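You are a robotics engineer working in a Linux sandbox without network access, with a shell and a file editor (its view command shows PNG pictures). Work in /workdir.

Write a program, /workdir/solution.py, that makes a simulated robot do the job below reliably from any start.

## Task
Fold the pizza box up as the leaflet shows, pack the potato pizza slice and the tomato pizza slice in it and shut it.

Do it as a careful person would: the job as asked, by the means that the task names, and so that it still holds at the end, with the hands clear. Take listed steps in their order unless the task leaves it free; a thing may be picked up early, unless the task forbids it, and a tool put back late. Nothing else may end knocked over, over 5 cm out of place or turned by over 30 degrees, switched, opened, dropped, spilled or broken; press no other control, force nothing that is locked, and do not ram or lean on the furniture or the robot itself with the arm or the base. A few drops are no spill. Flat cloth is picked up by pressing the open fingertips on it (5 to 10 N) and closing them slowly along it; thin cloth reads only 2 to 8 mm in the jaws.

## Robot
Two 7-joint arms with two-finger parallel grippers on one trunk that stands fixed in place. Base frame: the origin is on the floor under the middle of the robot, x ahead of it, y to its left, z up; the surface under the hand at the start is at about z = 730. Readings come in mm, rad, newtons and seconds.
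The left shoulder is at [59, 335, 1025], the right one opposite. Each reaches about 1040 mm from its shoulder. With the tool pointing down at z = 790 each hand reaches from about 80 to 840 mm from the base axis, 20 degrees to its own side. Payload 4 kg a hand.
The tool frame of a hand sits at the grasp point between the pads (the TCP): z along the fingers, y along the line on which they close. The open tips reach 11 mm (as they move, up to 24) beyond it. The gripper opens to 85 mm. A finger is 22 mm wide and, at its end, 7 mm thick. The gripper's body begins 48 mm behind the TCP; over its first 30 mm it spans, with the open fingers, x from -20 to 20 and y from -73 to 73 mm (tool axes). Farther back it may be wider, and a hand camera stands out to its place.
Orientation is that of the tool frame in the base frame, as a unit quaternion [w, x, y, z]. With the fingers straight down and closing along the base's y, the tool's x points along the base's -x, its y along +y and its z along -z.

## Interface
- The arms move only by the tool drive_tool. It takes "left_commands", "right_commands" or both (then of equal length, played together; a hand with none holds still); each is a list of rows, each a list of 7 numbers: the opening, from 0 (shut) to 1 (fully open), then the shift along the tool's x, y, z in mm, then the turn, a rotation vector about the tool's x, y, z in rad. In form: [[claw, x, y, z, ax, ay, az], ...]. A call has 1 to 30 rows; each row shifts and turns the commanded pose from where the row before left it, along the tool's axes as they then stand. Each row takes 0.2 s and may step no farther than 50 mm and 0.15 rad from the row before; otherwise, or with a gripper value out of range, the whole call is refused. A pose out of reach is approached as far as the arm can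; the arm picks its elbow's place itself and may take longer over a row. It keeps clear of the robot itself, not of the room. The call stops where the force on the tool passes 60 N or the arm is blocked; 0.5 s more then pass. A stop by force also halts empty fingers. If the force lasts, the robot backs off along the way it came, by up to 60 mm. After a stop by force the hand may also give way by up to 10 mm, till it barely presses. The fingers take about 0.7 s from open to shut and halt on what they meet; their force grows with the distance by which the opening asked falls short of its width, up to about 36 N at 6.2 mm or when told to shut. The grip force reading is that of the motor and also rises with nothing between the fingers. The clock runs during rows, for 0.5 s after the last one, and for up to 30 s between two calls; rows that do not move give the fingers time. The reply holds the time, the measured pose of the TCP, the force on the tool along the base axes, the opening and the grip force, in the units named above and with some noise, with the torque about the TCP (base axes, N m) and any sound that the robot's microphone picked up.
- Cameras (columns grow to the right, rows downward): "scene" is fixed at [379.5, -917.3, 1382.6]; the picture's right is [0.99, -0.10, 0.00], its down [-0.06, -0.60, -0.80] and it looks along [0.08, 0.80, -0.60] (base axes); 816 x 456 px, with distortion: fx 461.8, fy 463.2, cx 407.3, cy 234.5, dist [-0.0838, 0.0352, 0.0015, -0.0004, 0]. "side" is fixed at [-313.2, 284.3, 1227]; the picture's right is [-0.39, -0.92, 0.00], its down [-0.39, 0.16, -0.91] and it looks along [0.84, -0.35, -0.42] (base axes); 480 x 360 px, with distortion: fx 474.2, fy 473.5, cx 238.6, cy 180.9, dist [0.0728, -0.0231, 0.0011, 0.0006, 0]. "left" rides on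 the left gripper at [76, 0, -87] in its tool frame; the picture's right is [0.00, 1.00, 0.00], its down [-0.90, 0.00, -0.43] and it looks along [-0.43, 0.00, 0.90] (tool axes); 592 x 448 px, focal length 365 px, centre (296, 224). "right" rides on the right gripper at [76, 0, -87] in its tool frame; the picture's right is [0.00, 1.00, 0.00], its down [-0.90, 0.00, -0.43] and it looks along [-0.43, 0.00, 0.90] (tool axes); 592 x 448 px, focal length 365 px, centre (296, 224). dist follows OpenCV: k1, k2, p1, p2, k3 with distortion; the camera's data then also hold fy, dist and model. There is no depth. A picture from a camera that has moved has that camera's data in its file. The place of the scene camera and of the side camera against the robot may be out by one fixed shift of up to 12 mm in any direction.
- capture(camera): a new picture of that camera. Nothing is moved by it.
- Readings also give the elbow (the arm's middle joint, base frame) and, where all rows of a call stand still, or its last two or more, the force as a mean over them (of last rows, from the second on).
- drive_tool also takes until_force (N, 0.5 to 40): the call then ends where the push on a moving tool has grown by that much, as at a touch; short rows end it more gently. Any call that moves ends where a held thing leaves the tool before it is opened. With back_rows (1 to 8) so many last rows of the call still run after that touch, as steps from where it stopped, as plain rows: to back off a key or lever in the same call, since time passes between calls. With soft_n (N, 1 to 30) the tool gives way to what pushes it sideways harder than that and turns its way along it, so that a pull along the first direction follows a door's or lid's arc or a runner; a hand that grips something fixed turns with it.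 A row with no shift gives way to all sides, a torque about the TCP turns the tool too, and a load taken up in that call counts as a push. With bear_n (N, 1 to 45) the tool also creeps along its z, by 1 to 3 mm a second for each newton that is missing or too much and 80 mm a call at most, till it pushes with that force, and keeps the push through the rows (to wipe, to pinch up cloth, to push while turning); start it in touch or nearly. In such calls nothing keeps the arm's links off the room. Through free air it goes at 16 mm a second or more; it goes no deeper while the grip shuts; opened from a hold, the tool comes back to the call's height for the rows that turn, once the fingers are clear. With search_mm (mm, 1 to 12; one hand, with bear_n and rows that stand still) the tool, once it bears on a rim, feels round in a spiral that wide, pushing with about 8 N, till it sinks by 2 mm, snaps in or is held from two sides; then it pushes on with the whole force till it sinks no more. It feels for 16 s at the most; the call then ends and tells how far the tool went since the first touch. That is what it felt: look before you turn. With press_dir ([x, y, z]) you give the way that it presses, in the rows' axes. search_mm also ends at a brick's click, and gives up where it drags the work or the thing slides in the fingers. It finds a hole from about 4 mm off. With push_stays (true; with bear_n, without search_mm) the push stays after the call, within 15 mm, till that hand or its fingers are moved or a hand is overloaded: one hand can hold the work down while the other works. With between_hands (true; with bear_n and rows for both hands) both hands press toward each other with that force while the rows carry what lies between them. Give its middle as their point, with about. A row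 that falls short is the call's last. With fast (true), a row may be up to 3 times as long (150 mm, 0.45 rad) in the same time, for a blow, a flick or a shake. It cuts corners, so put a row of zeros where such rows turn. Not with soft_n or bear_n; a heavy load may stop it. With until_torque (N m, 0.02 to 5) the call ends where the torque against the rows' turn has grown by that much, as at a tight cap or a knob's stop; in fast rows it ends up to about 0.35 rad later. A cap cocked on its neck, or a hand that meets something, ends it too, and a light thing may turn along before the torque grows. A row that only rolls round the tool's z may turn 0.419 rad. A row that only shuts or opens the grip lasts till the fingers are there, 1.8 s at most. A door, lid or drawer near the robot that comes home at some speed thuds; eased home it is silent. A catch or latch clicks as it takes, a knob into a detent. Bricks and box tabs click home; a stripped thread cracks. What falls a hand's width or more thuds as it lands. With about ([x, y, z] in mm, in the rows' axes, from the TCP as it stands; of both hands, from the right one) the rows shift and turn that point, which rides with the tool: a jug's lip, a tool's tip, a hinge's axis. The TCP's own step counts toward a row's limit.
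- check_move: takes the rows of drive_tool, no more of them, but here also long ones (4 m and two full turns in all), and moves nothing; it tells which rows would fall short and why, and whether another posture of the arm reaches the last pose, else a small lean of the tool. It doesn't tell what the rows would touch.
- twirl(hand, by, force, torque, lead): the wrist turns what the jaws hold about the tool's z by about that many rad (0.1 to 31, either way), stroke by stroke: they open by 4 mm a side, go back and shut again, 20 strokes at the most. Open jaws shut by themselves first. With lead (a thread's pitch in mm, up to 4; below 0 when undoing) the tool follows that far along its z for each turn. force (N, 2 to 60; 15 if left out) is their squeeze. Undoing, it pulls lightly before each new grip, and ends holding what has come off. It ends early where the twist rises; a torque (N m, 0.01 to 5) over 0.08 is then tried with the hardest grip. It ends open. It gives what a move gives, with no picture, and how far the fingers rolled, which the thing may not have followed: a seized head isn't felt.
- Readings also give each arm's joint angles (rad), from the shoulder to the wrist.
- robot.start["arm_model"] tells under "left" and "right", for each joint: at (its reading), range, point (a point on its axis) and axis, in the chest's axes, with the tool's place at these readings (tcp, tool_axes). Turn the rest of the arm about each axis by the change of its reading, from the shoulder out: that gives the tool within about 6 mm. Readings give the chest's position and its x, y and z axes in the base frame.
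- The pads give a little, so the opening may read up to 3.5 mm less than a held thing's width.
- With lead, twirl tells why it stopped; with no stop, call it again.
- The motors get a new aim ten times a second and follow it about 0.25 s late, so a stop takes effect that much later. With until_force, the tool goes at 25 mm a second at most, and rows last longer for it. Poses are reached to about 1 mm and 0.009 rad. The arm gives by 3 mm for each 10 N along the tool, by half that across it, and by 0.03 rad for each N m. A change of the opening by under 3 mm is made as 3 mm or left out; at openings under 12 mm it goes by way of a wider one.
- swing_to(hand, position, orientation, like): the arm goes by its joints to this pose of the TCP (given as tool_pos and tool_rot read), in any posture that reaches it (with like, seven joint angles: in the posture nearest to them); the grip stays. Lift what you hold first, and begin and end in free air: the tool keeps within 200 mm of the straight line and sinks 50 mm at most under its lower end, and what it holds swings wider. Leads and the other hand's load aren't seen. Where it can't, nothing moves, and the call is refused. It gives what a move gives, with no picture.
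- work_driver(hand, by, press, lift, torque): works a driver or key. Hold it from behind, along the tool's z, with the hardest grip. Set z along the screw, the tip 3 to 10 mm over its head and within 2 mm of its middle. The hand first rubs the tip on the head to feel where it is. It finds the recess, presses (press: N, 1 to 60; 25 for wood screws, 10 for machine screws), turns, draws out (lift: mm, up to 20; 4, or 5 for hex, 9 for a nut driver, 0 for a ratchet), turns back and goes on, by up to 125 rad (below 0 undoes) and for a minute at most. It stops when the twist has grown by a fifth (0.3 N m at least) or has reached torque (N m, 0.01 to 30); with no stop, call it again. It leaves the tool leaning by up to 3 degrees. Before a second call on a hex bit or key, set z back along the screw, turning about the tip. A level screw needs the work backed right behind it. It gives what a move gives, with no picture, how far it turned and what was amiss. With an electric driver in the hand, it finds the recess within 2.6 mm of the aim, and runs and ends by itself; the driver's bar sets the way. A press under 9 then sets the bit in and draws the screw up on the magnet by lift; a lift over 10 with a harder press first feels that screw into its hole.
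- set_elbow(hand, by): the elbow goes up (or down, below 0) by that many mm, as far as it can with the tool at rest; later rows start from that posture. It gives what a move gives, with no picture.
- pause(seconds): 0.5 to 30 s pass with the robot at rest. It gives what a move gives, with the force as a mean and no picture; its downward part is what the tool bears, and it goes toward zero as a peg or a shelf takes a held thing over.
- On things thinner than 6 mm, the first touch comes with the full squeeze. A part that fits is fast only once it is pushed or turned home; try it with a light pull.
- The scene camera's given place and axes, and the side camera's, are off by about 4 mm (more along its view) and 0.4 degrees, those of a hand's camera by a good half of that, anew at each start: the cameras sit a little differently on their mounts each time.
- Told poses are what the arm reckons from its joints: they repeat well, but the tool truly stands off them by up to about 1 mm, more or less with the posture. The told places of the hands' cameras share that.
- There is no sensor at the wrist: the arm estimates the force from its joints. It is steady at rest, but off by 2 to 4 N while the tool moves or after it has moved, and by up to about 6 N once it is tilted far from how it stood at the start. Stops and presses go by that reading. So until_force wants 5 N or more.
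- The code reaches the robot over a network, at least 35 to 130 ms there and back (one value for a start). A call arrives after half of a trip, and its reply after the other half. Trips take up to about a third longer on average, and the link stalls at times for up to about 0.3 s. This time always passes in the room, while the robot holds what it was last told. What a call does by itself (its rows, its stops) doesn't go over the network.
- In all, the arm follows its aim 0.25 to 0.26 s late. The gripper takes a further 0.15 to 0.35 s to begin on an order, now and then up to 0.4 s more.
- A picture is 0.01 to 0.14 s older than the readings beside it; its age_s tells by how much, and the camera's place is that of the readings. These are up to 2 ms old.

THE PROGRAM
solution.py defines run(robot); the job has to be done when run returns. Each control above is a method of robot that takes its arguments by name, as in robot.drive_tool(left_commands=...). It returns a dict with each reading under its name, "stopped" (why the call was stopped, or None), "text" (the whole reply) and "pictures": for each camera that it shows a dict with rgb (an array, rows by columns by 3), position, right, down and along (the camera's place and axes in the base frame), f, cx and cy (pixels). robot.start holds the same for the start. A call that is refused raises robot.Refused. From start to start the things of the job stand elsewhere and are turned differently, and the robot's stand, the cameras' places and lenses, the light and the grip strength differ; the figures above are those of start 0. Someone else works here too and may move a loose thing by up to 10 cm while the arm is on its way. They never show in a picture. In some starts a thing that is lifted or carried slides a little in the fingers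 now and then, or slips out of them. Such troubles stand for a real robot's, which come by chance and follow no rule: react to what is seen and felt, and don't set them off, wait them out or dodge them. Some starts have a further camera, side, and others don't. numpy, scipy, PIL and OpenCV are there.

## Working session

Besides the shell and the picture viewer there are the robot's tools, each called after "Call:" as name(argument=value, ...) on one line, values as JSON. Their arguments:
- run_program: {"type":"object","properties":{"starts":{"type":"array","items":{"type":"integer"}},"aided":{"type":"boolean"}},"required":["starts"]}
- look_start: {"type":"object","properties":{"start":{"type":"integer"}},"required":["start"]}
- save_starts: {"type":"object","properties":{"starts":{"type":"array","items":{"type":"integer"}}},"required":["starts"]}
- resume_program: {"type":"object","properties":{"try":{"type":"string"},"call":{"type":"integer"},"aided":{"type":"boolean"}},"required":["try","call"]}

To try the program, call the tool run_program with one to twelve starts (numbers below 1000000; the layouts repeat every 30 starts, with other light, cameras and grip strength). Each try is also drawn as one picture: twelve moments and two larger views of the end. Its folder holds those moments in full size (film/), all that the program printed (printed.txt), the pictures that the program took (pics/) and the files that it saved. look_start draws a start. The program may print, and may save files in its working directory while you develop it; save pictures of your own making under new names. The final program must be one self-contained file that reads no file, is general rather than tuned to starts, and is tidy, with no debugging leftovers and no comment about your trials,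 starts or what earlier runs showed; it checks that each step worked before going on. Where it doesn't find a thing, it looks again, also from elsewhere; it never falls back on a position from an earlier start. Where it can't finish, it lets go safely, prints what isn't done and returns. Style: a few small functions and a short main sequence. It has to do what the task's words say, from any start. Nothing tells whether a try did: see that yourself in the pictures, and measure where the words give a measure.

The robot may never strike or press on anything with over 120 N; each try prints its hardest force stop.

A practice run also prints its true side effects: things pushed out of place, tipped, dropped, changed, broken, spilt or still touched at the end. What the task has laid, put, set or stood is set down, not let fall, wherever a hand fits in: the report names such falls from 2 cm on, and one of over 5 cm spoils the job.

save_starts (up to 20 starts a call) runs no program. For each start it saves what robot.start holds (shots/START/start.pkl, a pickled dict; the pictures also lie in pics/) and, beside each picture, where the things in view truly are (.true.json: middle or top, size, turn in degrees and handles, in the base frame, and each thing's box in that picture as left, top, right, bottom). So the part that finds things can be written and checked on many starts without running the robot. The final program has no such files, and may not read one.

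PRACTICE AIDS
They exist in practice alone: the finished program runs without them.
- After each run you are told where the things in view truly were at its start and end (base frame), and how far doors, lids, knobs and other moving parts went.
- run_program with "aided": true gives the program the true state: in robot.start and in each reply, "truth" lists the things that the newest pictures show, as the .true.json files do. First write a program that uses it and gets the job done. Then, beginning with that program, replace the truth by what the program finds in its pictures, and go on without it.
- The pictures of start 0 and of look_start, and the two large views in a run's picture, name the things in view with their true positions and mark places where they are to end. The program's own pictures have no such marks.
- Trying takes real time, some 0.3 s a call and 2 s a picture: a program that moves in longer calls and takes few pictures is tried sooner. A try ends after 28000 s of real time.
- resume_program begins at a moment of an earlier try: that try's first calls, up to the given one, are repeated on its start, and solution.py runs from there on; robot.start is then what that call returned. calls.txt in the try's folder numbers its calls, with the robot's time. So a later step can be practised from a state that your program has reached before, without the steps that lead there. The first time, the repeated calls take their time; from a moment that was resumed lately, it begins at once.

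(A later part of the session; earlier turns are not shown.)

```bash
cd /workdir && cat src/c_motion.py src/f_main.py
```

```text
# ---------------------------------------------------------------- motion

GIVE = 0.5  # mm that an arm yields for each newton


def rows_between(start, end, step):
    """The rows of a straight move between two waypoints (TCP, tool axes, opening)."""
    (position, axes, _), (target, target_axes, width) = start, end
    spin = Rotation.from_matrix(axes.T @ target_axes).as_rotvec()
    count = int(max(np.linalg.norm(target - position) / step, np.linalg.norm(spin) / 0.14)) + 1
    shift, spin = (target - position) / count @ axes, spin / count
    return [[float(value) for value in
             (width / 85, *Rotation.from_rotvec(-i * spin).apply(shift), *spin)]
            for i in range(count)]


class Hands:
    """Both arms, with the waypoints that they were last sent to and their cameras' mounts."""

    def __init__(self, robot):
        self.robot, self.reading = robot, dict(robot.start)
        self.mount = {hand: np.zeros(8) for hand in END}
        self.aim = {hand: (*self.pose(hand), min(85.0, self.width(hand))) for hand in END}
        self.pressing, self.heard = set(), ""

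    def pose(self, hand):
        w, x, y, z = self.reading[hand + "_tool_rot"]
        return (vec(*self.reading[hand + "_tool_pos"]) + vec(*self.mount[hand][6:], 0),
                Rotation.from_quat([x, y, z, w]).as_matrix())

    def width(self, hand):
        return self.reading[hand + "_grip_width"]

    def grip(self, hand):
        return self.reading[hand + "_gripper_force"]

    def force(self, hand):
        return vec(*self.reading[hand + "_contact_force"])

    def lag(self, hand):
        """How far the hand is held back from where it was sent."""
        return self.pose(hand)[0] - self.aim[hand][0]

    def check_arrived(self, hand, what):
        if np.linalg.norm(self.lag(hand)) > 16:
            raise Blocked(what)

    def note(self, reply):
        self.reading.update(reply)
        self.heard += "".join(re.findall("heard.*", reply["text"]))

    def sync(self, hand, loaded=False):
        """Take the hand's aim from its measured pose."""
        position, axes = self.pose(hand)
        if loaded and np.linalg.norm(self.force(hand)) > 7:
            position = position - GIVE * self.force(hand)
        self.aim[hand] = (position, axes, self.aim[hand][2])

    def play(self, rows):
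        """Play both hands' rows together; the number of the row at which they ended early, or 0."""
        self.pressing -= set(rows)
        count = max(map(len, rows.values()))
        rows = {hand: own + [own[-1][:1] + [0.0] * 6] * (count - len(own))
                for hand, own in rows.items()}
        for first in range(0, count, 30):
            self.note(self.robot.drive_tool(
                **{hand + "_commands": own[first:first + 30] for hand, own in rows.items()}))
            if self.reading["stopped"] or "out of reach" in self.reading["text"]:
                row = re.search(r"row (\d+)", self.reading["text"])
                return first + (int(row.group(1)) if row else 1)
        return 0

    def move(self, paths, step=40.0, carrying=False):
        """Lead the hands through their waypoints; one that is out of reach is left out."""
        for _ in range(8):
            rows, ends = {hand: [] for hand in paths}, {hand: [] for hand in paths}
            for hand, path in paths.items():
                for waypoint in path:
                    rows[hand] += rows_between(self.aim[hand], waypoint, step)
                    ends[hand].append(len(rows[hand]))
                    self.aim[hand] = waypoint
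            row = self.play(rows)
            if not row:
                return
            held = {hand: [self.aim[hand]] for hand in END if hand not in self.pressing}
            for hand in held:
                self.sync(hand, loaded=True)
            reason, text = self.reading["stopped"], self.reading["text"]
            if reason and (carrying or "left the tool" not in reason):
                raise Blocked(reason)
            for hand, path in paths.items():
                held[hand] = [point for point, end in zip(path, ends[hand]) if end >= row] or path[-1:]
                if hand + " hand out of reach" in text:
                    held[hand] = held[hand][1:] or [self.aim[hand]]
            paths = held
        raise Blocked("the hands do not get through")

    def travel(self, paths, step=40.0):
        """A move that ends in free air."""
        self.move(paths, step)
        for hand in paths:
            self.sync(hand)

    def press(self, hand, force, slant):
        """Bear down with the shut fingers, and go on doing so until this hand is moved."""
        direction = (slant - Z) / np.linalg.norm(slant - Z) @ self.aim[hand][1]
        self.note(self.robot.drive_tool(**{hand + "_commands": [[0.0] * 7] * 7}, bear_n=force,
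                                        push_stays=True, press_dir=direction.tolist()))
        self.sync(hand, loaded=True)
        if "limit" in (self.reading["stopped"] or ""):
            raise Blocked(self.reading["stopped"])
        self.pressing.add(hand)

    def wait(self, seconds):
        self.note(self.robot.pause(seconds=seconds))

    def look(self, hand):
        picture = self.robot.capture(camera=hand)["pictures"][hand]
        return View(picture, self.mount[hand], self.width(hand))


# ---------------------------------------------------------------- the job

def back_off(hands):
    """Loosen any pinch and lift both hands straight up."""
    for hand in END:
        position, axes, width = hands.aim[hand]
        if 1 < hands.width(hand) < 30:
            width = hands.width(hand) + 20
        above = vec(*position[:2], max(position[2] + 60, TABLE + 190))
        try:
            hands.travel({hand: [(position, axes, width)] * 3 + [(above, axes, width)]}, 20)
        except Blocked:
            pass


def ensure(hands, box, what, action, done, guesses):
    """Repeat a step until a look at the box shows that it has worked."""
    for _ in range(4):
        if done(box):
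            break
        try:
            action(hands, box)
        except Blocked:
            back_off(hands)
        box = inspect(hands, box, guesses)
    if not done(box):
        raise Trouble(what)
    return box


def angles(name, *values):
    return [{name: value} for value in values]


def fold_tray(hands, box):
    for sx in (1, -1):
        box = ensure(hands, box, "a side is not up", partial(raise_side, sx=sx),
                     lambda box: box["side", sx] > 60, angles(("side", sx), 73, 50, 30, 15, 0))
    for hand in (R, L):
        near, far = (("ear", sx, END[hand]) for sx in (1, -1))
        box = ensure(hands, box, "an ear is not folded in", partial(fold_ears, hand=hand),
                     lambda box: min(box[near], box[far]) >= 55,
                     [{near: a, far: b} for a in (86, 40, 0) for b in (86, 40, 0)])
    box = ensure(hands, box, "the inner wall is not creased", crease_inner_wall,
                 lambda box: box["inner"] > 60, angles("inner", 76, 50, 30, 14, 0))
    locked = {"front": 90, "top": 85, "inner": 95, ("side", 1): 89, ("side", -1): 89}
    return ensure(hands, box, "the front wall is not locked", fold_front,
                  lambda box: box["front"] > 80,
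                  [locked] + [{"front": a, "top": b} for a in (8, 30, 52) for b in (0, 30)])


def fold_front(hands, box):
    raise_front_wall(hands, box)
    roll_inner_wall(hands, box)
    seat_tabs(hands, box)


def fold_lid(hands, box):
    box = ensure(hands, box, "the back wall is not raised", raise_back_wall,
                 lambda box: box["back"] > 25,
                 [{"back": a, "lid": b, "flap": 0} for a, b in ((38, 16), (22, 16), (5, 12), (0, 0))])
    for sx in (-1, 1):
        box = ensure(hands, box, "a wing of the lid is not folded", partial(fold_wing, sx=sx),
                     lambda box: box["wing", sx] > 83,
                     [{("wing", sx): a, "flap": b} for a in (87, 70, 35, 0) for b in (-20, -5)])
    return ensure(hands, box, "the lid's flap is not folded", fold_flap,
                  lambda box: box["flap"] > 42,
                  [{"flap": a, "back": b, "lid": 15} for a in (59, 30, -5) for b in (27, 38)])


def shut(hands, box):
    closed = {"back": 90, "lid": 91, "flap": 92, ("wing", 1): 89, ("wing", -1): 89}
    return ensure(hands, box, "the lid does not stay shut", shut_lid,
                  lambda box: box["back"] + box["lid"] > 171,
                  [closed, {"back": 86, "lid": 78, "flap": -6}]
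                  + [{"back": a, "lid": b} for a, b in ((88, 75), (60, 50), (45, 35), (32, 16))])


def run(robot):
    hands = Hands(robot)
    todo = ["fold the tray", "fold the lid", "pack the potato slice", "pack the tomato slice",
            "shut the box"]
    try:
        box, views = survey(hands)
        free = table_map(views)[0] | footprint(box, 10)
        slices = find_slices(hands, views)
        box = fold_tray(hands, calibrate(hands, make_room(hands, box, free, TRAY_STAGE)))
        todo.pop(0)
        box = fold_lid(hands, make_room(hands, box, free, LID_STAGE))
        todo.pop(0)
        for piece, side in zip(slices, (1, -1)):
            box = pack(hands, box, piece, side)
            todo.pop(0)
        shut(hands, box)
    except (Trouble, robot.Refused) as trouble:
        back_off(hands)
        print(f"Stopped: {trouble}. Not done: {', '.join(todo)}.")
```

```bash
cd /workdir && cat dev.py && cat sm && cat rep.py && cat src/a_base.py
```

```text
# ================================================================ dev wrapper
import pickle as _pk, sys as _sys, time as _tm, glob as _gl, traceback as _tb
_LOG=open('log.txt','w'); _T={}; _ANG={}; _S={'box':None,'pics':[],'t0':_tm.time(),'saved':{},'free':None}
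def _say(*a): print(*a,file=_LOG,flush=True)
_SH={'left side':('side',-1),'right side':('side',1),'left front ear':('ear',-1,-1),'right front ear':('ear',1,-1),'left back ear':('ear',-1,1),'right back ear':('ear',1,1),'front wall':'front','wall top':'top','inner wall':'inner','back wall':'back','lid':'lid','left lid wing':('wing',-1),'right lid wing':('wing',1),'lid flap':'flap'}
def _nm(k): return k if isinstance(k,str) else k[0][0]+''.join('+' if v>0 else '-' for v in k[1:])
def _upd(r):
    for t in r.get('truth') or []: _T[t['name']]=t
def _tbox():
    if 'pizza box' not in _T: return None
    t=_T['pizza box']; return Box(*t['centre'][:2],t['yaw']%360).changed({v:_T['pizza box '+k]['now'] for k,v in _SH.items() if 'pizza box '+k in _T})
_f=lambda v: ','.join(f'{x:.0f}' for x in v)
def _state():
    t=_tbox(); b=_S['box']
    if t is None or b is None: return ''
    o=_f(b.frame()[1].T[:2]@(t.frame()[0]-b.frame()[0]))+f",{wrap(t['yaw']-b['yaw']):.0f}"+(f" tilt{_T['pizza box']['tilt']}" if _T['pizza box']['tilt'] else '')
    for k in _SH.values():
        if abs(t[k]-_ANG.get(k,0))>1.9: o+=f" {_nm(k)}={t[k]:.0f}"; _ANG[k]=t[k]
    return o
class _Robot:
    def __init__(s,r): s._r=r; s.start=r.start; s.Refused=r.Refused; _upd(r.start); s.n=0
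    def __getattr__(s,name):
        def call(**kw):
            r=getattr(s._r,name)(**kw); _upd(r); s.n+=1
            extra=[l for l in r['text'].split('\n') if not l.startswith(('clock','left_','right_','chest','left joints','right joints','stops so far','left joints','right joints'))]
            if name=='capture':
                P=r['pictures'][kw['camera']]; H=_S['hands']; h=kw['camera']
                _S['pics'].append(dict({k:v for k,v in P.items() if k!='rgb'},png=cv2.imencode('.png',P['rgb'][...,::-1])[1],hand=h,width=H.width(h) if h in END else 0,mount=H.mount[h].copy() if h in END else None,truth=dict(_T),box=_S['box'].state if _S['box'] else None,clock=H.reading['clock'],by=_sys._getframe(2).f_code.co_name,tool=H.pose(h) if h in END else None))
            elif extra: _say('   !',*[e.split('; the commanded')[0].replace('out of reach, approached as far as the arm can','OOR').replace('(1 is at the shoulder)','') for e in extra])
            return r
        return call
_move=Hands.move
def _logged(s,paths,step=40.0,**kw):
    fr=_sys._getframe(1)
    if fr.f_code.co_name=='travel': fr=fr.f_back
    try: return _move(s,paths,step,**kw)
    finally:
        b=_S['box'] or Box(0,0,0); c,B=b.frame(); o=f"[{s.reading['clock']:.0f}] {fr.f_code.co_name[:9]}:{fr.f_lineno-fr.f_code.co_firstlineno}"
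        for h in paths:
            p,A=s.pose(h); o+=f" {h[0].upper()}({_f(B.T@(p+A[:,2]*tip_reach(s.width(h))-c))})"
            e=B.T@s.lag(h)
            if np.linalg.norm(e)>2.2: o+=f" e({_f(e)}) F({_f(B.T@vec(*s.reading[h+'_contact_force']))})"
            if s.width(h)>0.5: o+=f" w{s.width(h):.1f}"
            if 40<s.width(h)<60: o+=f" g{s.reading[h+'_gripper_force']:.1f}"
            if abs(s.reading[h+'_joint angles'][6])>2.9: o+=f" J7 {s.reading[h+'_joint angles'][6]:.2f}"
        _say(o,'|',_state())
Hands.move=_logged
_press=Hands.press
def _press2(s,h,*a): _press(s,h,*a); _say(f"   press {h} F({_f(s.force(h))})")
Hands.press=_press2
_init=Hands.__init__
def _init2(s,robot): _init(s,robot); _S['hands']=s
Hands.__init__=_init2
_mis=misfit
def misfit(*a,**k):
    r=_mis(*a,**k); _S['support']=f'{r:.3f}'; return r
_S['support']=''
def _wrap(name):
    f=globals()[name]
    def g(*a,**k):
        r=f(*a,**k); b=r[0] if isinstance(r,tuple) else r; _S['box']=b; t=_tbox(); H=_S['hands']
        if name=='survey' and _S['free'] is None: _S['free']=table_map(r[1])[0]|footprint(b,10)
        _say(f"== {name} call {H.robot.n} pic {len(_S['pics'])} real {_tm.time()-_S['t0']:.0f} at {_f(b.place())} mis {_S['support']} err {_state()} ::",*[f"{_nm(q)}={b[q]:.0f}"+(f"/{t[q]:.0f}" if t else '') for q in PANELS if abs(b[q])>3 or (t and abs(t[q])>3)],'j7',*[round(H.reading[h+'_joint angles'][6],1) for h in END])
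        _S['saved'][H.reading['clock'],H.robot.n]=dict(key=_key(H.reading),box=b.state,mount={h:m.copy() for h,m in H.mount.items()},free=_S['free'],slices=[dict(score=q.score,place=q.place.copy(),st=list(q.stencils.values())) for q in _S.get('slices',())],opening={h:H.aim[h][2] for h in END})
        _pk.dump(_S['saved'],open('state.pkl','wb'))
        return r
    globals()[name]=g
def _key(r): return vec(r['clock']/4,*r['left_tool_pos'],*r['right_tool_pos'])
for _n in ('survey','inspect','calibrate'): _wrap(_n)
_SN=('potato pizza slice','tomato pizza slice')
def _serr(q):
    n=_SN[_S['slices'].index(q)]; o=f"{n[:3]} at {_f(q.place)}"; t=_T.get(n)
    if not t: return o
    a=t['yaw']+90; d=(q.place[:2]-t['centre'][:2])@turn(Z,a)[:2,:2]
    return o+f" err {_f([*d,q.place[2]+730-t['foot_top_z'][1],wrap(q.place[3]-a,180)])}"+(f" TILT {t['tilt']}" if t['tilt'] else '')
_fs=find_slices
def find_slices(*a):
    r=_S['slices']=_fs(*a); _say('== slices',*[f"{q.score:.2f} "+_serr(q) for q in r]); return r
_match=match
def match(*a,**k):
    r=_match(*a,**k); _S['score']=r[0]; return r
_find=Slice.find
def _find2(s,*a,**k):
    r=_find(s,*a,**k); _say(f"== find pic {len(_S['pics'])} call {_S['hands'].robot.n} {_S['score']:.2f}",_serr(s)); return r
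Slice.find=_find2
_holding=holding
def holding(H,q):
    r=_holding(H,q); t=_T.get(_SN[_S['slices'].index(q)]); hp=held_place(H)
    _say(f"== hold {r} {_S['score']:.2f} g{H.grip(L):.1f} slid {q.slid:.0f} rel",t and _f((vec(*t['centre'])-hp[:3]-(0,0,720))@turn(Z,hp[3]))+f" t{t['tilt']}"); return r
_watch=watch
def watch(H,b):
    r=_watch(H,b); _say('== watch','same' if r is b else r and _f(r.place())); return r
_run=run
def run(robot):
    robot=_Robot(robot)
    try:
        if robot.start['clock']>0.01:
            k=_key(robot.start)
            for f in sorted(_gl.glob('/workdir/runs/*/state.pkl'))[::-1]:
                d=min(_pk.load(open(f,'rb')).values(),key=lambda d:np.abs(d['key']-k).max() if isinstance(d,dict) else 1e9)
                if isinstance(d,dict) and np.abs(d['key']-k).max()<1.5: break
            else: raise SystemExit('NO STATE')
            H=Hands(robot); H.mount=d['mount']; b=Box(0,0,0).changed(d['box']); _S['box']=b; _S['free']=d['free']; _say('resumed',f)
            for h in END: H.aim[h]=(*H.aim[h][:2],d['opening'][h])
            _S['slices']=[Slice.__new__(Slice) for q in d['slices']]
            for q,v in zip(_S['slices'],d['slices']): vars(q).update(v,in_hand=None,slid=0,stencils={detail:v['st'][0],partial(sauce,least=1.75):v['st'][1]})
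            resume(H,b,d['free'],_S['slices'])
        else: _run(robot)
    except Exception: _say(_tb.format_exc()); raise
    finally:
        _pk.dump(_S['pics'],open('views.pkl','wb'))
        if _tbox(): _say('END',' '.join(f"{_nm(k)}={_tbox()[k]:.0f}" for k in _SH.values()))
#!/bin/bash
# short summary of runs
for d in runs/$1*; do echo "## $d $(cat $d/printed.txt | head -3)"; python3 - $d <<'P'
import sys,re
out=[];last=''
for l in open(sys.argv[1]+'/log.txt'):
    l=l.rstrip()
    m=re.match(r'\[(\d+)\] (\w+):',l)
    if m:
        n=m.group(2)
        if n in ('slide','raise_sid','fold_ears','crease_in','raise_fro','roll_inne','seat_tabs','raise_bac','fold_wing','fold_flap','pick','set_down','lower_lid','tuck_flap','shut_lid','back_off','sweeps','lift_wall','pry') and n!=last: out.append(n[:7]); last=n
        j=re.search(r'(\w)\([^|]*J7 (\S+)',l)
        if j and abs(float(j.group(2)))>3.02: out.append('J7')
    elif l.startswith('== inspect') or l.startswith('== calib'):
        m=re.search(r'call (\d+).* err (\S+)',l); out.append(f'<{m.group(1)}>'); last=''
        bad=[t for t in re.findall(r'(\S+)=(-?\d+)/(-?\d+)',l.split('::')[1]) if abs(int(t[1])-int(t[2]))>9]
        e=[abs(int(v)) for v in m.group(2).split(',')]
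        if bad or max(e)>3: out.append('{'+m.group(2)+' '+' '.join(f'{a}={b}/{c}' for a,b,c in bad)+'}')
    elif l.startswith('== find'): out.append('f'+re.sub(r'.*call \d+ (\S+) (\w+) at \S+ err',r'\1',l).replace(' ',':'))
    elif l.startswith('== hold'): out.append('h'+l.split()[3]+('' if 'True' in l else ':LOST')+(':slid'+l.split()[6] if l.split()[6] not in('0','2','-0') else ''))
    elif l.startswith('== watch') and 'same' not in l: out.append(l)
    elif l.startswith('   !'):
        if 'left the tool' in l: out.append('!h')
        elif 'heard' in l and 'stopped' not in l and 'OOR' not in l: out.append('('+l.split('heard: ')[1]+')')
        else: out.append('!!'+l[5:110])
    elif l.startswith(('END','Trace','  File')) or 'Error' in l: out.append('\n'+l)
print(' '.join(out))
P
done
class F:
    def __init__(s,n): s.p=f'/workdir/src/{n}.py'; s.s=open(s.p).read()
    def __call__(s,a,b):
        assert s.s.count(a)==1,(s.s.count(a),a); s.s=s.s.replace(a,b); open(s.p,'w').write(s.s)
    def fn(s,name,text):
        "replace a top-level function"
        import re
        m=re.search(rf'^def {name}\(.*?(?=^\n\n\S|\Z)',s.s,re.S|re.M); assert m,name
        s.s=s.s[:m.start()]+text.strip('\n')+'\n'+s.s[m.end():]; open(s.p,'w').write(s.s)
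"""Fold the pizza box, pack both slices and shut it.

Lengths are in mm and angles in degrees. The box frame lies on the table under the
middle of the box's floor: y points from the front wall to the lid, z points up.
"""
import re
from contextlib import suppress
from functools import partial
from itertools import chain

import cv2
import numpy as np
from scipy.spatial.transform import Rotation

TABLE = 730.0
L, R = "left", "right"
END = {L: -1, R: 1}  # the end of the box, as a sign of its y, at which each hand works
OTHER = {L: R, R: L}
X, Y, Z = np.eye(3)


class Trouble(Exception):
    """A step did not work and could not be put right."""


class Blocked(Trouble):
    """A move was stopped on its way."""


# ---------------------------------------------------------------- geometry

def vec(*values):
    return np.array(values, float)


def cs(angle):
    return vec(np.cos(np.radians(angle)), np.sin(np.radians(angle)))


def turn(axis, angle):
    return Rotation.from_rotvec(np.radians(angle) * np.asarray(axis, float)).as_matrix()


def wrap(angle, period=360.0):
    return (angle + period / 2) % period - period / 2


def pointing(z, x):
    """Tool axes with the fingers along z and the camera's side toward x."""
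    z = z / np.linalg.norm(z)
    y = np.cross(z, x)
    y /= np.linalg.norm(y)
    return np.column_stack([np.cross(y, z), y, z])


def upright(azimuth, to_y=0.0, to_x=0.0):
    """Fingers down with the camera toward azimuth, then the wrist leant toward +y and +x."""
    return turn(Y, to_x) @ turn(X, -to_y) @ pointing(-Z, vec(*cs(azimuth), 0))


def azimuth_of(axes):
    """The azimuth of tool axes, once they are set upright by the shortest turn."""
    return np.degrees(np.arctan2(axes[1, 0] + axes[0, 1], axes[0, 0] - axes[1, 1]))


def leant(hand, angle=0.0):
    """Fingers down, with camera and wrist toward the hand's own end of the box."""
    return upright(90 * END[hand], END[hand] * angle)


def tip_reach(width):
    """How far the fingertips stand beyond the TCP at this opening."""
    return np.sqrt(57.5 ** 2 - (width / 2 - 5.7) ** 2) - 33.7


# ---------------------------------------------------------------- the box's model

CARD = 2.6


def both_halves(half):
    return half + [(-x, y) for x, y in reversed(half)]


def blank_panels():
    """name: (parent, a point of the crease, outward direction, outline), all in the flat blank."""
    panels = {
        "floor": (None, (0, 0), (1, 0), both_halves([(86.5, -91.5), (86.5, 91.5)])),
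        "front": ("floor", (0, -91.5), (0, -1), both_halves([(88.5, -91.5), (88.5, -141.5)])),
        "top": ("front", (0, -141.5), (0, -1), both_halves([(88.5, -141.5), (88.5, -148)])),
        "inner": ("top", (0, -148), (0, -1), both_halves(
            [(84, -148), (80.7, -195.8), (64, -195.8), (62, -198.8), (33, -198.8), (31, -195.8)])),
        "back": ("floor", (0, 91.5), (0, 1), both_halves([(88.5, 91.5), (88.5, 142)])),
        "lid": ("back", (0, 142), (0, 1), both_halves([(83, 142), (83, 315)])),
        "flap": ("lid", (0, 315), (0, 1), both_halves([(77.7, 315), (65.6, 357)])),
    }
    for sx in (1, -1):
        def mirrored(outline, sy=1):
            return [(sx * x, sy * y) for x, y in outline]
        panels["side", sx] = ("floor", (sx * 86.5, 0), (sx, 0), mirrored(
            [(86.5, -88.3), (136.5, -88.3), (136.5, 88.3), (86.5, 88.3)]))
        panels["wing", sx] = ("lid", (sx * 82, 0), (sx, 0), mirrored(
            [(82, 147), (96, 152.5), (111, 170), (124, 194), (124, 292), (82, 309)]))
        for sy in (1, -1):
            panels["ear", sx, sy] = (("side", sx), (0, sy * 88.3), (0, sy), mirrored(
                [(89.7, 88.3), (134.7, 88.3), (134.7, 126), (124.5, 147), (89.7, 147)], sy))
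    return panels


PANELS = blank_panels()


class Box:
    """Where the box lies and how far each of its creases is folded."""

    def __init__(self, x, y, yaw):
        self.state = {"x": x, "y": y, "yaw": yaw, **dict.fromkeys(PANELS, 0.0)}

    def __getitem__(self, key):
        return self.state[key]

    def changed(self, changes):
        other = Box(0, 0, 0)
        other.state = {**self.state, **changes}
        return other

    def moved(self, x, y, yaw):
        return self.changed({"x": x, "y": y, "yaw": yaw})

    def place(self):
        return vec(self["x"], self["y"], self["yaw"])

    def frame(self):
        return vec(self["x"], self["y"], TABLE), turn(Z, self["yaw"])

    def at(self, tip, axes, width=0.0, offset=(0, 0, 0)):
        """The waypoint that puts the fingertips, shifted by offset (tool axes), at a box point."""
        origin, frame = self.frame()
        axes = frame @ axes
        return origin + frame @ vec(*tip) - axes @ (vec(*offset) + tip_reach(width) * Z), axes, width

    def placements(self):
        """For each panel the (shift, rotation) that takes its flat points into the base frame."""
        origin, axes = self.frame()
        placed = {None: (origin + CARD / 2 * Z, axes)}
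        for name, (parent, point, outward, _) in PANELS.items():
            shift, axes = placed[parent]
            folded = axes @ turn(np.cross(vec(*outward, 0), Z), self[name])
            placed[name] = (shift + (axes - folded) @ vec(*point, 0), folded)
        return placed

    def outlines(self):
        placed = self.placements()
        return {name: placed[name][0] + np.array(panel[3]) @ placed[name][1][:, :2].T
                for name, panel in PANELS.items()}
```

```bash
cd /workdir && cat src/b_vision.py src/c2_look.py
```

```text
# ---------------------------------------------------------------- vision

def edge_samples(spacing=7.0):
    """Points along all panels' edges: panel number, flat point and flat direction of the edge."""
    rows = []
    for number, panel in enumerate(PANELS.values()):
        outline = np.array(panel[3], float)
        for a, b in zip(outline, np.roll(outline, -1, axis=0)):
            length = np.linalg.norm(b - a)
            count = int(length // spacing)
            for t in (np.arange(count) + 0.5) / max(count, 1):
                rows.append((number, *(a + t * (b - a)), *((b - a) / length)))
    rows = np.array(rows)
    return rows[:, 0].astype(int), rows[:, 1:3], rows[:, 3:]


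EDGE_PANEL, EDGE_POINT, EDGE_ALONG = edge_samples()


def edge_points(box):
    """The edge samples in the base frame, with their edges' directions and panels' normals."""
    placed = box.placements()
    shift = np.array([placed[name][0] for name in PANELS])[EDGE_PANEL]
    axes = np.array([placed[name][1] for name in PANELS])[EDGE_PANEL]
    return (shift + np.einsum("nij,nj->ni", axes[:, :, :2], EDGE_POINT),
            np.einsum("nij,nj->ni", axes[:, :, :2], EDGE_ALONG), axes[:, :, 2])


def sample(image, pixels):
    pixels = pixels.astype(np.float32)
    return cv2.remap(image, pixels[..., 0], pixels[..., 1], cv2.INTER_LINEAR)


def convex_hull(mask):
    hull = np.zeros(mask.shape, np.uint8)
    if mask.any():
        cv2.fillConvexPoly(hull, cv2.convexHull(cv2.findNonZero(mask)), 1)
    return hull


class View:
    """A picture from a hand's camera, its pixels sorted by their colour.

    The room's floor is brown too, so only what is brown over the table counts as card.
    """

    def __init__(self, picture, mount, opening):
        self.mount = mount
        self.position = np.array(picture["position"], float)
        self.axes = np.column_stack([picture[key] for key in ("right", "down", "along")])
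        self.focal, self.centre = picture["f"], vec(picture["cx"], picture["cy"]) - 0.5
        rgb = cv2.GaussianBlur(picture["rgb"].astype(np.float32), (0, 0), 0.8) + 1
        rows, columns = np.indices(rgb.shape[:2])
        across = np.abs(columns - self.centre[0])
        beside = np.maximum(0, across - 42 - 1.6 * opening)
        self.clear = ((rows < self.centre[1] + 0.085 * self.focal + 0.6 * beside)
                      | (across < 1.4 * opening - 10))
        lit = self.clear & (rgb.max(axis=2) > 35)
        red, blue = np.log(rgb[..., 0] / rgb[..., 1]), np.log(rgb[..., 2] / rgb[..., 1])
        green = lit & (red < -0.04) & (blue < -0.08)
        self.red = (red - (np.median(red[green]) if green.any() else -0.14)) / 0.335
        self.blue = blue - (np.median(blue[green]) if green.any() else -0.23)
        self.green = rgb[..., 1]
        slope = np.hypot(*np.gradient(np.log(self.green)))
        self.contrast = cv2.dilate(np.minimum(slope / 0.06, 1) * self.clear, np.ones((3, 3)))
        self.table = (lit & (self.red < 0.28) & (np.abs(self.blue) < 0.13)).astype(np.float32)
        self.brown = (lit & (self.red > 0.7) & (self.red < 1.9)).astype(np.float32)
        self.card = self.brown * convex_hull(cv2.erode(self.table, np.ones((9, 9))))

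    def camera(self, mount=None):
        """The camera's place and axes; mount holds its own shift and turn and its arm's offset."""
        mount = self.mount if mount is None else mount
        return (self.position + self.axes @ mount[:3] + vec(*mount[6:], 0),
                self.axes @ turn(mount[3:6], 1))

    def project(self, points, mount=None):
        position, axes = self.camera(mount)
        local = (points - position) @ axes
        return self.centre + self.focal * local[..., :2] / np.maximum(local[..., 2:], 5)

    def silhouette(self, box):
        mask = np.zeros(self.clear.shape, np.uint8)
        for outline in box.outlines().values():
            cv2.fillPoly(mask, [np.round(self.project(outline) * 8).astype(np.int32)], 1, shift=3)
        return mask

    def score(self, box):
        """Card less table under the box's silhouette, and a bonus for edges that lie on contrasts."""
        return (np.sum((self.card - self.table)[self.silhouette(box) > 0])
                + 25 * sample(self.contrast, self.project(edge_points(box)[0])[None]).sum())

    def rim(self, box):
        """Of the silhouette's rim over the table: how many pixels speak against it and for it."""
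        mask = self.silhouette(box)
        inside = cv2.erode(mask, np.ones((7, 7))) > cv2.erode(mask, np.ones((15, 15)))
        outside = cv2.dilate(mask, np.ones((15, 15))) > cv2.dilate(mask, np.ones((7, 7)))
        return vec(self.table[inside].sum() + self.card[outside].sum(),
                   self.table[outside].sum() + self.card[inside].sum())

    def find_edges(self, box, reach):
        """For the silhouette's samples: numbers, outward normals and where card meets table."""
        points, along, normal = edge_points(box)
        pixels = self.project(points)
        out = (self.project(points + along) - pixels) @ [[0, 1], [-1, 0]]
        out /= np.linalg.norm(out, axis=1, keepdims=True) + 1e-9
        mask = self.silhouette(box).astype(np.float32)
        steps = vec(-5, -2.5, 2.5, 5)[:, None, None]
        covered = sample(mask, pixels + steps * out) > 0.2
        before, after = covered[:2].any(axis=0), covered[2:].any(axis=0)
        out[after] *= -1
        index = np.flatnonzero(before != after)
        if not len(index):
            return index, out[index], pixels[index]
        pixels, out = pixels[index], out[index]
        skin = np.abs(np.sum((self.project(points + normal * CARD / 2)[index] - pixels) * out, 1))
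        pixels = pixels + skin[:, None] * out
        offsets = np.arange(-reach - 3, reach + 4.0)
        line = pixels[:, None] + offsets[:, None] * out[:, None]
        red, card, table = (sample(image, line) for image in (self.red, self.brown, self.table))
        inner, outer = red[:, 3:-4], red[:, 4:-3]
        crossing = (inner >= 0.5) & (outer < 0.5) & (card[:, 1:-6] > 0.5) & (table[:, 6:-1] > 0.5)
        place = offsets[3:-4] + (inner - 0.5) / np.maximum(inner - outer, 1e-6)
        place = np.where(crossing, place, np.inf)
        place = place[np.arange(len(index)), np.abs(place).argmin(axis=1)]
        found = np.isfinite(place)
        place = (place - skin)[found]
        return index[found], out[found], pixels[found] + place[:, None] * out[found]


def misfit(box, views):
    wrong, right = sum(view.rim(box) for view in views) + (30, 0)
    return wrong / (wrong + right)


def fit_box(box, views, spread, reaches=(20, 12, 8, 5, 3, 3), calibrate=False):
    """Fit the named parts of the box's state to its silhouettes in the views.

    spread tells for each of them how far off it may be. With calibrate, the cameras' mounts
    are fitted too.
    """
    keys = list(spread)
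    mounts = list({id(view.mount): view.mount for view in views}.values()) if calibrate else []
    scale = vec(*spread.values(), *[2.3, 2.3, 2.3, 0.25, 0.25, 0.25, 1.2, 1.2] * len(mounts))
    prior = vec(*[box[key] for key in keys], *[0] * 8 * len(mounts))
    values = np.concatenate([prior[:len(keys)], *mounts])

    def unpack(values):
        fitted = values[len(keys):].reshape(-1, 8)
        return box.changed(dict(zip(keys, values))), {id(m): f for m, f in zip(mounts, fitted)}

    def misses(values):
        trial, fitted = unpack(values)
        points = edge_points(trial)[0]
        return np.concatenate([
            np.sum((view.project(points[index], fitted.get(id(view.mount))) - edge) * out, axis=1)
            for view, (index, out, edge) in zip(views, edges)])

    for reach in reaches:
        edges = [view.find_edges(unpack(values)[0], reach) for view in views]
        miss = misses(values)
        slope = np.column_stack([(misses(values + 0.01 * step) - miss) / 0.01
                                 for step in np.diag(scale)])
        change = np.zeros(len(values))
        for _ in range(6):
            weight = 0.3 / (1 + ((miss + slope @ change) / (0.25 * reach)) ** 2)
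            change = -np.linalg.solve(slope.T * weight @ slope + np.eye(len(values)),
                                      slope.T * weight @ miss + (values - prior) / scale)
        values = values + change * scale
        for mount in mounts:
            mount[:] = unpack(values)[1][id(mount)]
    return unpack(values)[0]


def best_fit(box, views, guesses):
    """Fit the box from each guess at its folds and keep the fit that explains the views best."""
    def fitted(guess):
        trial = box.changed(guess)
        folds = {name: 6 for name in PANELS if trial[name] or name in guess}
        return fit_box(trial, views, {"x": 6, "y": 6, "yaw": 3, **folds})

    def merit(trial):
        return edge_points(trial)[0][:, 2].min() > TABLE - 10, sum(view.score(trial) for view in views)

    return max(map(fitted, guesses), key=merit)


CELL = 4.0
MAP_CORNER = vec(100, -900)
MAP_SIZE = (250, 400)


def map_cells(points):
    """Base-frame points as (column, row) of the table's map."""
    return ((points[..., :2] - MAP_CORNER) / CELL)[..., ::-1]


def table_map(views):
    """The table from above: where any view shows bare table, and where the views show card."""
    rows, columns = np.indices(MAP_SIZE) * CELL
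    points = np.dstack([rows + MAP_CORNER[0], columns + MAP_CORNER[1], np.full(MAP_SIZE, TABLE)])
    table, card, seen = np.zeros((3, *MAP_SIZE), np.float32)
    for view in views:
        pixels = view.project(points)
        table += sample(view.table, pixels) > 0.9
        card += sample(view.brown, pixels)
        seen += sample(view.clear.astype(np.float32), pixels)
    bare = cv2.morphologyEx((table > 0).astype(np.uint8), cv2.MORPH_OPEN, np.ones((2, 2)))
    return bare, card / np.maximum(seen, 1) * (1 - bare)


def footprint(box, margin=0.0):
    """The cells of the table's map that the low parts of the box cover."""
    mask = np.zeros(MAP_SIZE, np.uint8)
    for outline in box.outlines().values():
        if outline[:, 2].max() < TABLE + 70:
            cv2.fillPoly(mask, [np.round(map_cells(outline) * 8).astype(np.int32)], 1, shift=3)
    return cv2.distanceTransform(1 - mask, cv2.DIST_L2, 3) * CELL <= margin


def find_box(box, views, turns=range(-48, 49, 4)):
    """Search the table for the box, folded as it is and turned by one of these angles."""
    bare, card = table_map(views)
    half = 100
    places = []
    for yaw in box["yaw"] + np.array(turns):
        trial = box.moved(*(MAP_CORNER + half * CELL), yaw)
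        inside, near = (footprint(trial, margin)[:2 * half + 1, :2 * half + 1].astype(np.float32)
                        for margin in (0, 24))
        score = (cv2.filter2D(card - 2.0 * bare, -1, inside / inside.sum())
                 + cv2.filter2D(bare.astype(np.float32), -1, (near - inside) / (near - inside).sum()))
        cell = np.unravel_index(score.argmax(), MAP_SIZE)
        places.append((score.max(), *(MAP_CORNER + CELL * vec(*cell)), yaw))
    found = [fit_box(box.moved(*place[1:]), views, {"x": 10, "y": 10, "yaw": 5})
             for place in sorted(places)[-3:]]
    return min(found, key=partial(misfit, views=views))


# ---------------------------------------------------------------- looking and making room

POSTURE = {L: [-0.1, 0.3, -0.6, 1.45, 0.2, 1.45, 2.6], R: [-0.55, 0.4, -1.1, 1.5, 0.35, 1.45, 2.6]}
SHOULDER = {L: vec(59, 335, 1025), R: vec(59, -335, 1025)}


def sweeps(hands):
    """Sets of views of the whole table from high up, each set from other places."""
    table = Box(470, -90, 180)
    for spread in (260, 200, 310):
        views = []
        hands.travel({hand: [(vec(*position[:2], max(position[2], 1060)), axes, 0)]
                      for hand, (position, axes, _) in hands.aim.items()})
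        for hand in END:
            position = table.at((0, END[hand] * spread, 326), upright(0))[0]
            with suppress(hands.robot.Refused):
                hands.note(hands.robot.swing_to(hand=hand, position=position.tolist(),
                                                orientation=[0, 0, 1, 0], like=POSTURE[hand]))
            hands.sync(hand)
        for azimuth in (0, 90, 180, 270):
            hands.travel({hand: [table.at((0, END[hand] * spread, 326), upright(-END[hand] * azimuth))]
                          for hand in END})
            views += [hands.look(hand) for hand in END]
        yield views


def fit_mounts(hands, box, views):
    """Fit the box's place together with how the cameras sit on their mounts."""
    box = fit_box(box, views, {"x": 10, "y": 10, "yaw": 5}, calibrate=True)
    for hand in END:
        hands.sync(hand)
    return box


def survey(hands):
    """Search the table for the flat blank; the box and the views that show it."""
    for views in sweeps(hands):
        box = find_box(Box(0, 0, 0), views, range(0, 360, 4))
        if misfit(box, views) < 0.15:
            return fit_mounts(hands, box, views), views
    raise Trouble("the box is nowhere to be seen")


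def go_to_view(hands, box):
    """Take both hands up over the box's two ends, their wrists unwound."""
    lid_up = box["back"] + box["lid"] > 15
    paths = {}
    for hand, tip in (L, (0, -110, 200)), (R, (0, 200, 370) if lid_up else (0, 130, 200)):
        position, axes, width = hands.aim[hand]
        wound = wrap(END[hand] * (box["yaw"] - azimuth_of(axes)) - 135) + 135
        paths[hand] = [(position + up * Z, axes, width) for up in (15, 25, 60) if position[2] < TABLE + 60]
        paths[hand] += [box.at(tip, upright(-END[hand] * angle))
                        for angle in (90, 180, 270) if angle == 270 or wound < angle - 30]
    hands.travel(paths)


def inspect(hands, box, guesses=({},)):
    """Look at the box and fit its place and folds; search the table if it is not there."""
    wide_views = sweeps(hands)
    for limit in 0.06, 0.1, 0.15, 0.2:
        go_to_view(hands, box.changed(guesses[0]))
        views = [hands.look(hand) for hand in END]
        seen = best_fit(box, views, guesses)
        if misfit(seen, views) < limit:
            return seen
        views = next(wide_views, views)
        seen = min((best_fit(find_box(box.changed(guess), views), views, [guess]) for guess in guesses),
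                   key=partial(misfit, views=views))
        if misfit(seen, views) < 0.3:
            box = box.moved(*seen.place())
    raise Trouble("the box does not look as it should")


def calibrate(hands, box):
    """Fit the cameras' mounts to views of the flat blank from three sides."""
    views = []
    for quarter in (2, 1, 0):
        hands.travel({hand: [box.at((0, y, 190), upright(90 * END[hand] * (1 + part)))
                             for part in ((1, 2) if quarter == 2 else (quarter,))]
                      for hand, y in ((L, -140), (R, 170))})
        views += [hands.look(hand) for hand in END]
    return fit_mounts(hands, box, views)


# For each stage: the wrists' outermost places, and the room (x, y, radius) that the hands need.
TRAY_STAGE = ([(L, (50, -25, 340)), (L, (-80, -120, 340)), (L, (0, -110, 530)),
               (R, (70, 183, 345)), (R, (80, 120, 340)), (R, (-213, -30, 336))],
              [(0, -215, 55), (147, -25, 22), (-147, 25, 30), (-125, 126, 30), (-125, -126, 30)])
LID_STAGE = ([(L, (-37, -58, 330)), (L, (0, -110, 530)), (R, (237, 390, 390)),
              (R, (-265, 425, 420)), (R, (0, 590, 300))],
             [(0, -100, 40), (0, 370, 25), (-124, 250, 40)])


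def placed_points(places, points):
    """Box points for many places (x, y, yaw) of the box at once, as base-frame (x, y)."""
    cosine, sine = cs(places[:, 2:])
    x, y = np.array(points, float).T[:2]
    return np.dstack([places[:, :1] + cosine * x - sine * y, places[:, 1:2] + sine * x + cosine * y])


def plan_place(box, free, stage):
    """The best place for this stage that the box can be slid to in a straight line."""
    wrists, rooms = stage
    passable = free.copy()
    passable[:np.argmax(free.sum(axis=1) > 120) + 2] = 1  # the box may overhang the near edge
    rim = edge_points(box.moved(0, 0, 0))[0][::3]

    def clearance(places, points, cells=free):
        room = cv2.distanceTransform(cells, cv2.DIST_L2, 5) * CELL
        return sample(room, map_cells(placed_points(places, points)))

    now = box.place()
    places = np.vstack([now, np.mgrid[360:521:10, -340:-19:10, 150:211:5].reshape(3, -1).T])
    places[:, 2] = now[2] + wrap(places[:, 2] - now[2])
    cost = np.maximum(0, 18 - clearance(places, rim).min(axis=1)) ** 2 * 4
    cost += np.sum(np.maximum(0, np.array(rooms)[:, 2] - clearance(places, rooms)) ** 2, axis=1) * 4
    for hand, wrist in wrists:
        flat = np.linalg.norm(placed_points(places, [wrist])[:, 0] - SHOULDER[hand][:2], axis=1)
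        reach = np.hypot(flat, TABLE + wrist[2] - SHOULDER[hand][2])
        cost += np.maximum(0, np.maximum(280 - reach, reach - 690)) ** 2
    cost += 1.5 * wrap(places[:, 2] - 176) ** 2
    cost[1:] += 150 + 0.5 * np.linalg.norm((places[1:] - now) * (1, 1, 4), axis=1)
    least = min(clearance(places[:1], rim, passable).min(), 10) - 2
    return next(place for place in places[np.argsort(cost)]
                if clearance(np.linspace(now, place, 12), rim, passable).min() >= least)


def slide(hands, box, place):
    """Press on floor and lid and slide the box over the table."""
    def fingers(box, up):
        return {L: box.at((0, -35, up + 3), leant(L, 20)), R: box.at((-45, 215, up), leant(R))}

    def paths(stages):
        return {hand: [fingers(*stage)[hand] for stage in stages] for hand in END}

    target = box.moved(*place)
    hands.travel(paths([(box, 110), (box, 7)]))
    hands.move(paths([(box, -2.5)]), 4)
    count = int(np.linalg.norm((place - box.place()) * (1, 1, 4)) / 10) + 2
    hands.move(paths([(box.moved(*on), -2.5) for on in np.linspace(box.place(), place, count)]), 15)
    hands.move({hand: [(position - hands.lag(hand) * (1, 1, 0), axes, width)]
                for hand, (position, axes, width) in hands.aim.items()}, 5)
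    hands.travel(paths([(target, 2), (target, 8), (target, 90)]))
    return target


def make_room(hands, box, free, stage):
    """Slide the box to where this stage is best done; it lags behind the fingers, so repeat."""
    place = plan_place(box, free, stage)
    for leeway in 7, 7, 12, 18, 24:
        goal = vec(*place[:2], box["yaw"] + wrap(place[2] - box["yaw"]))
        if np.all(np.abs(goal - box.place()) < leeway * vec(1, 1, 0.5)):
            break
        try:
            box = slide(hands, box, goal)
        except Blocked:
            back_off(hands)
        box = inspect(hands, box)
    return box
```

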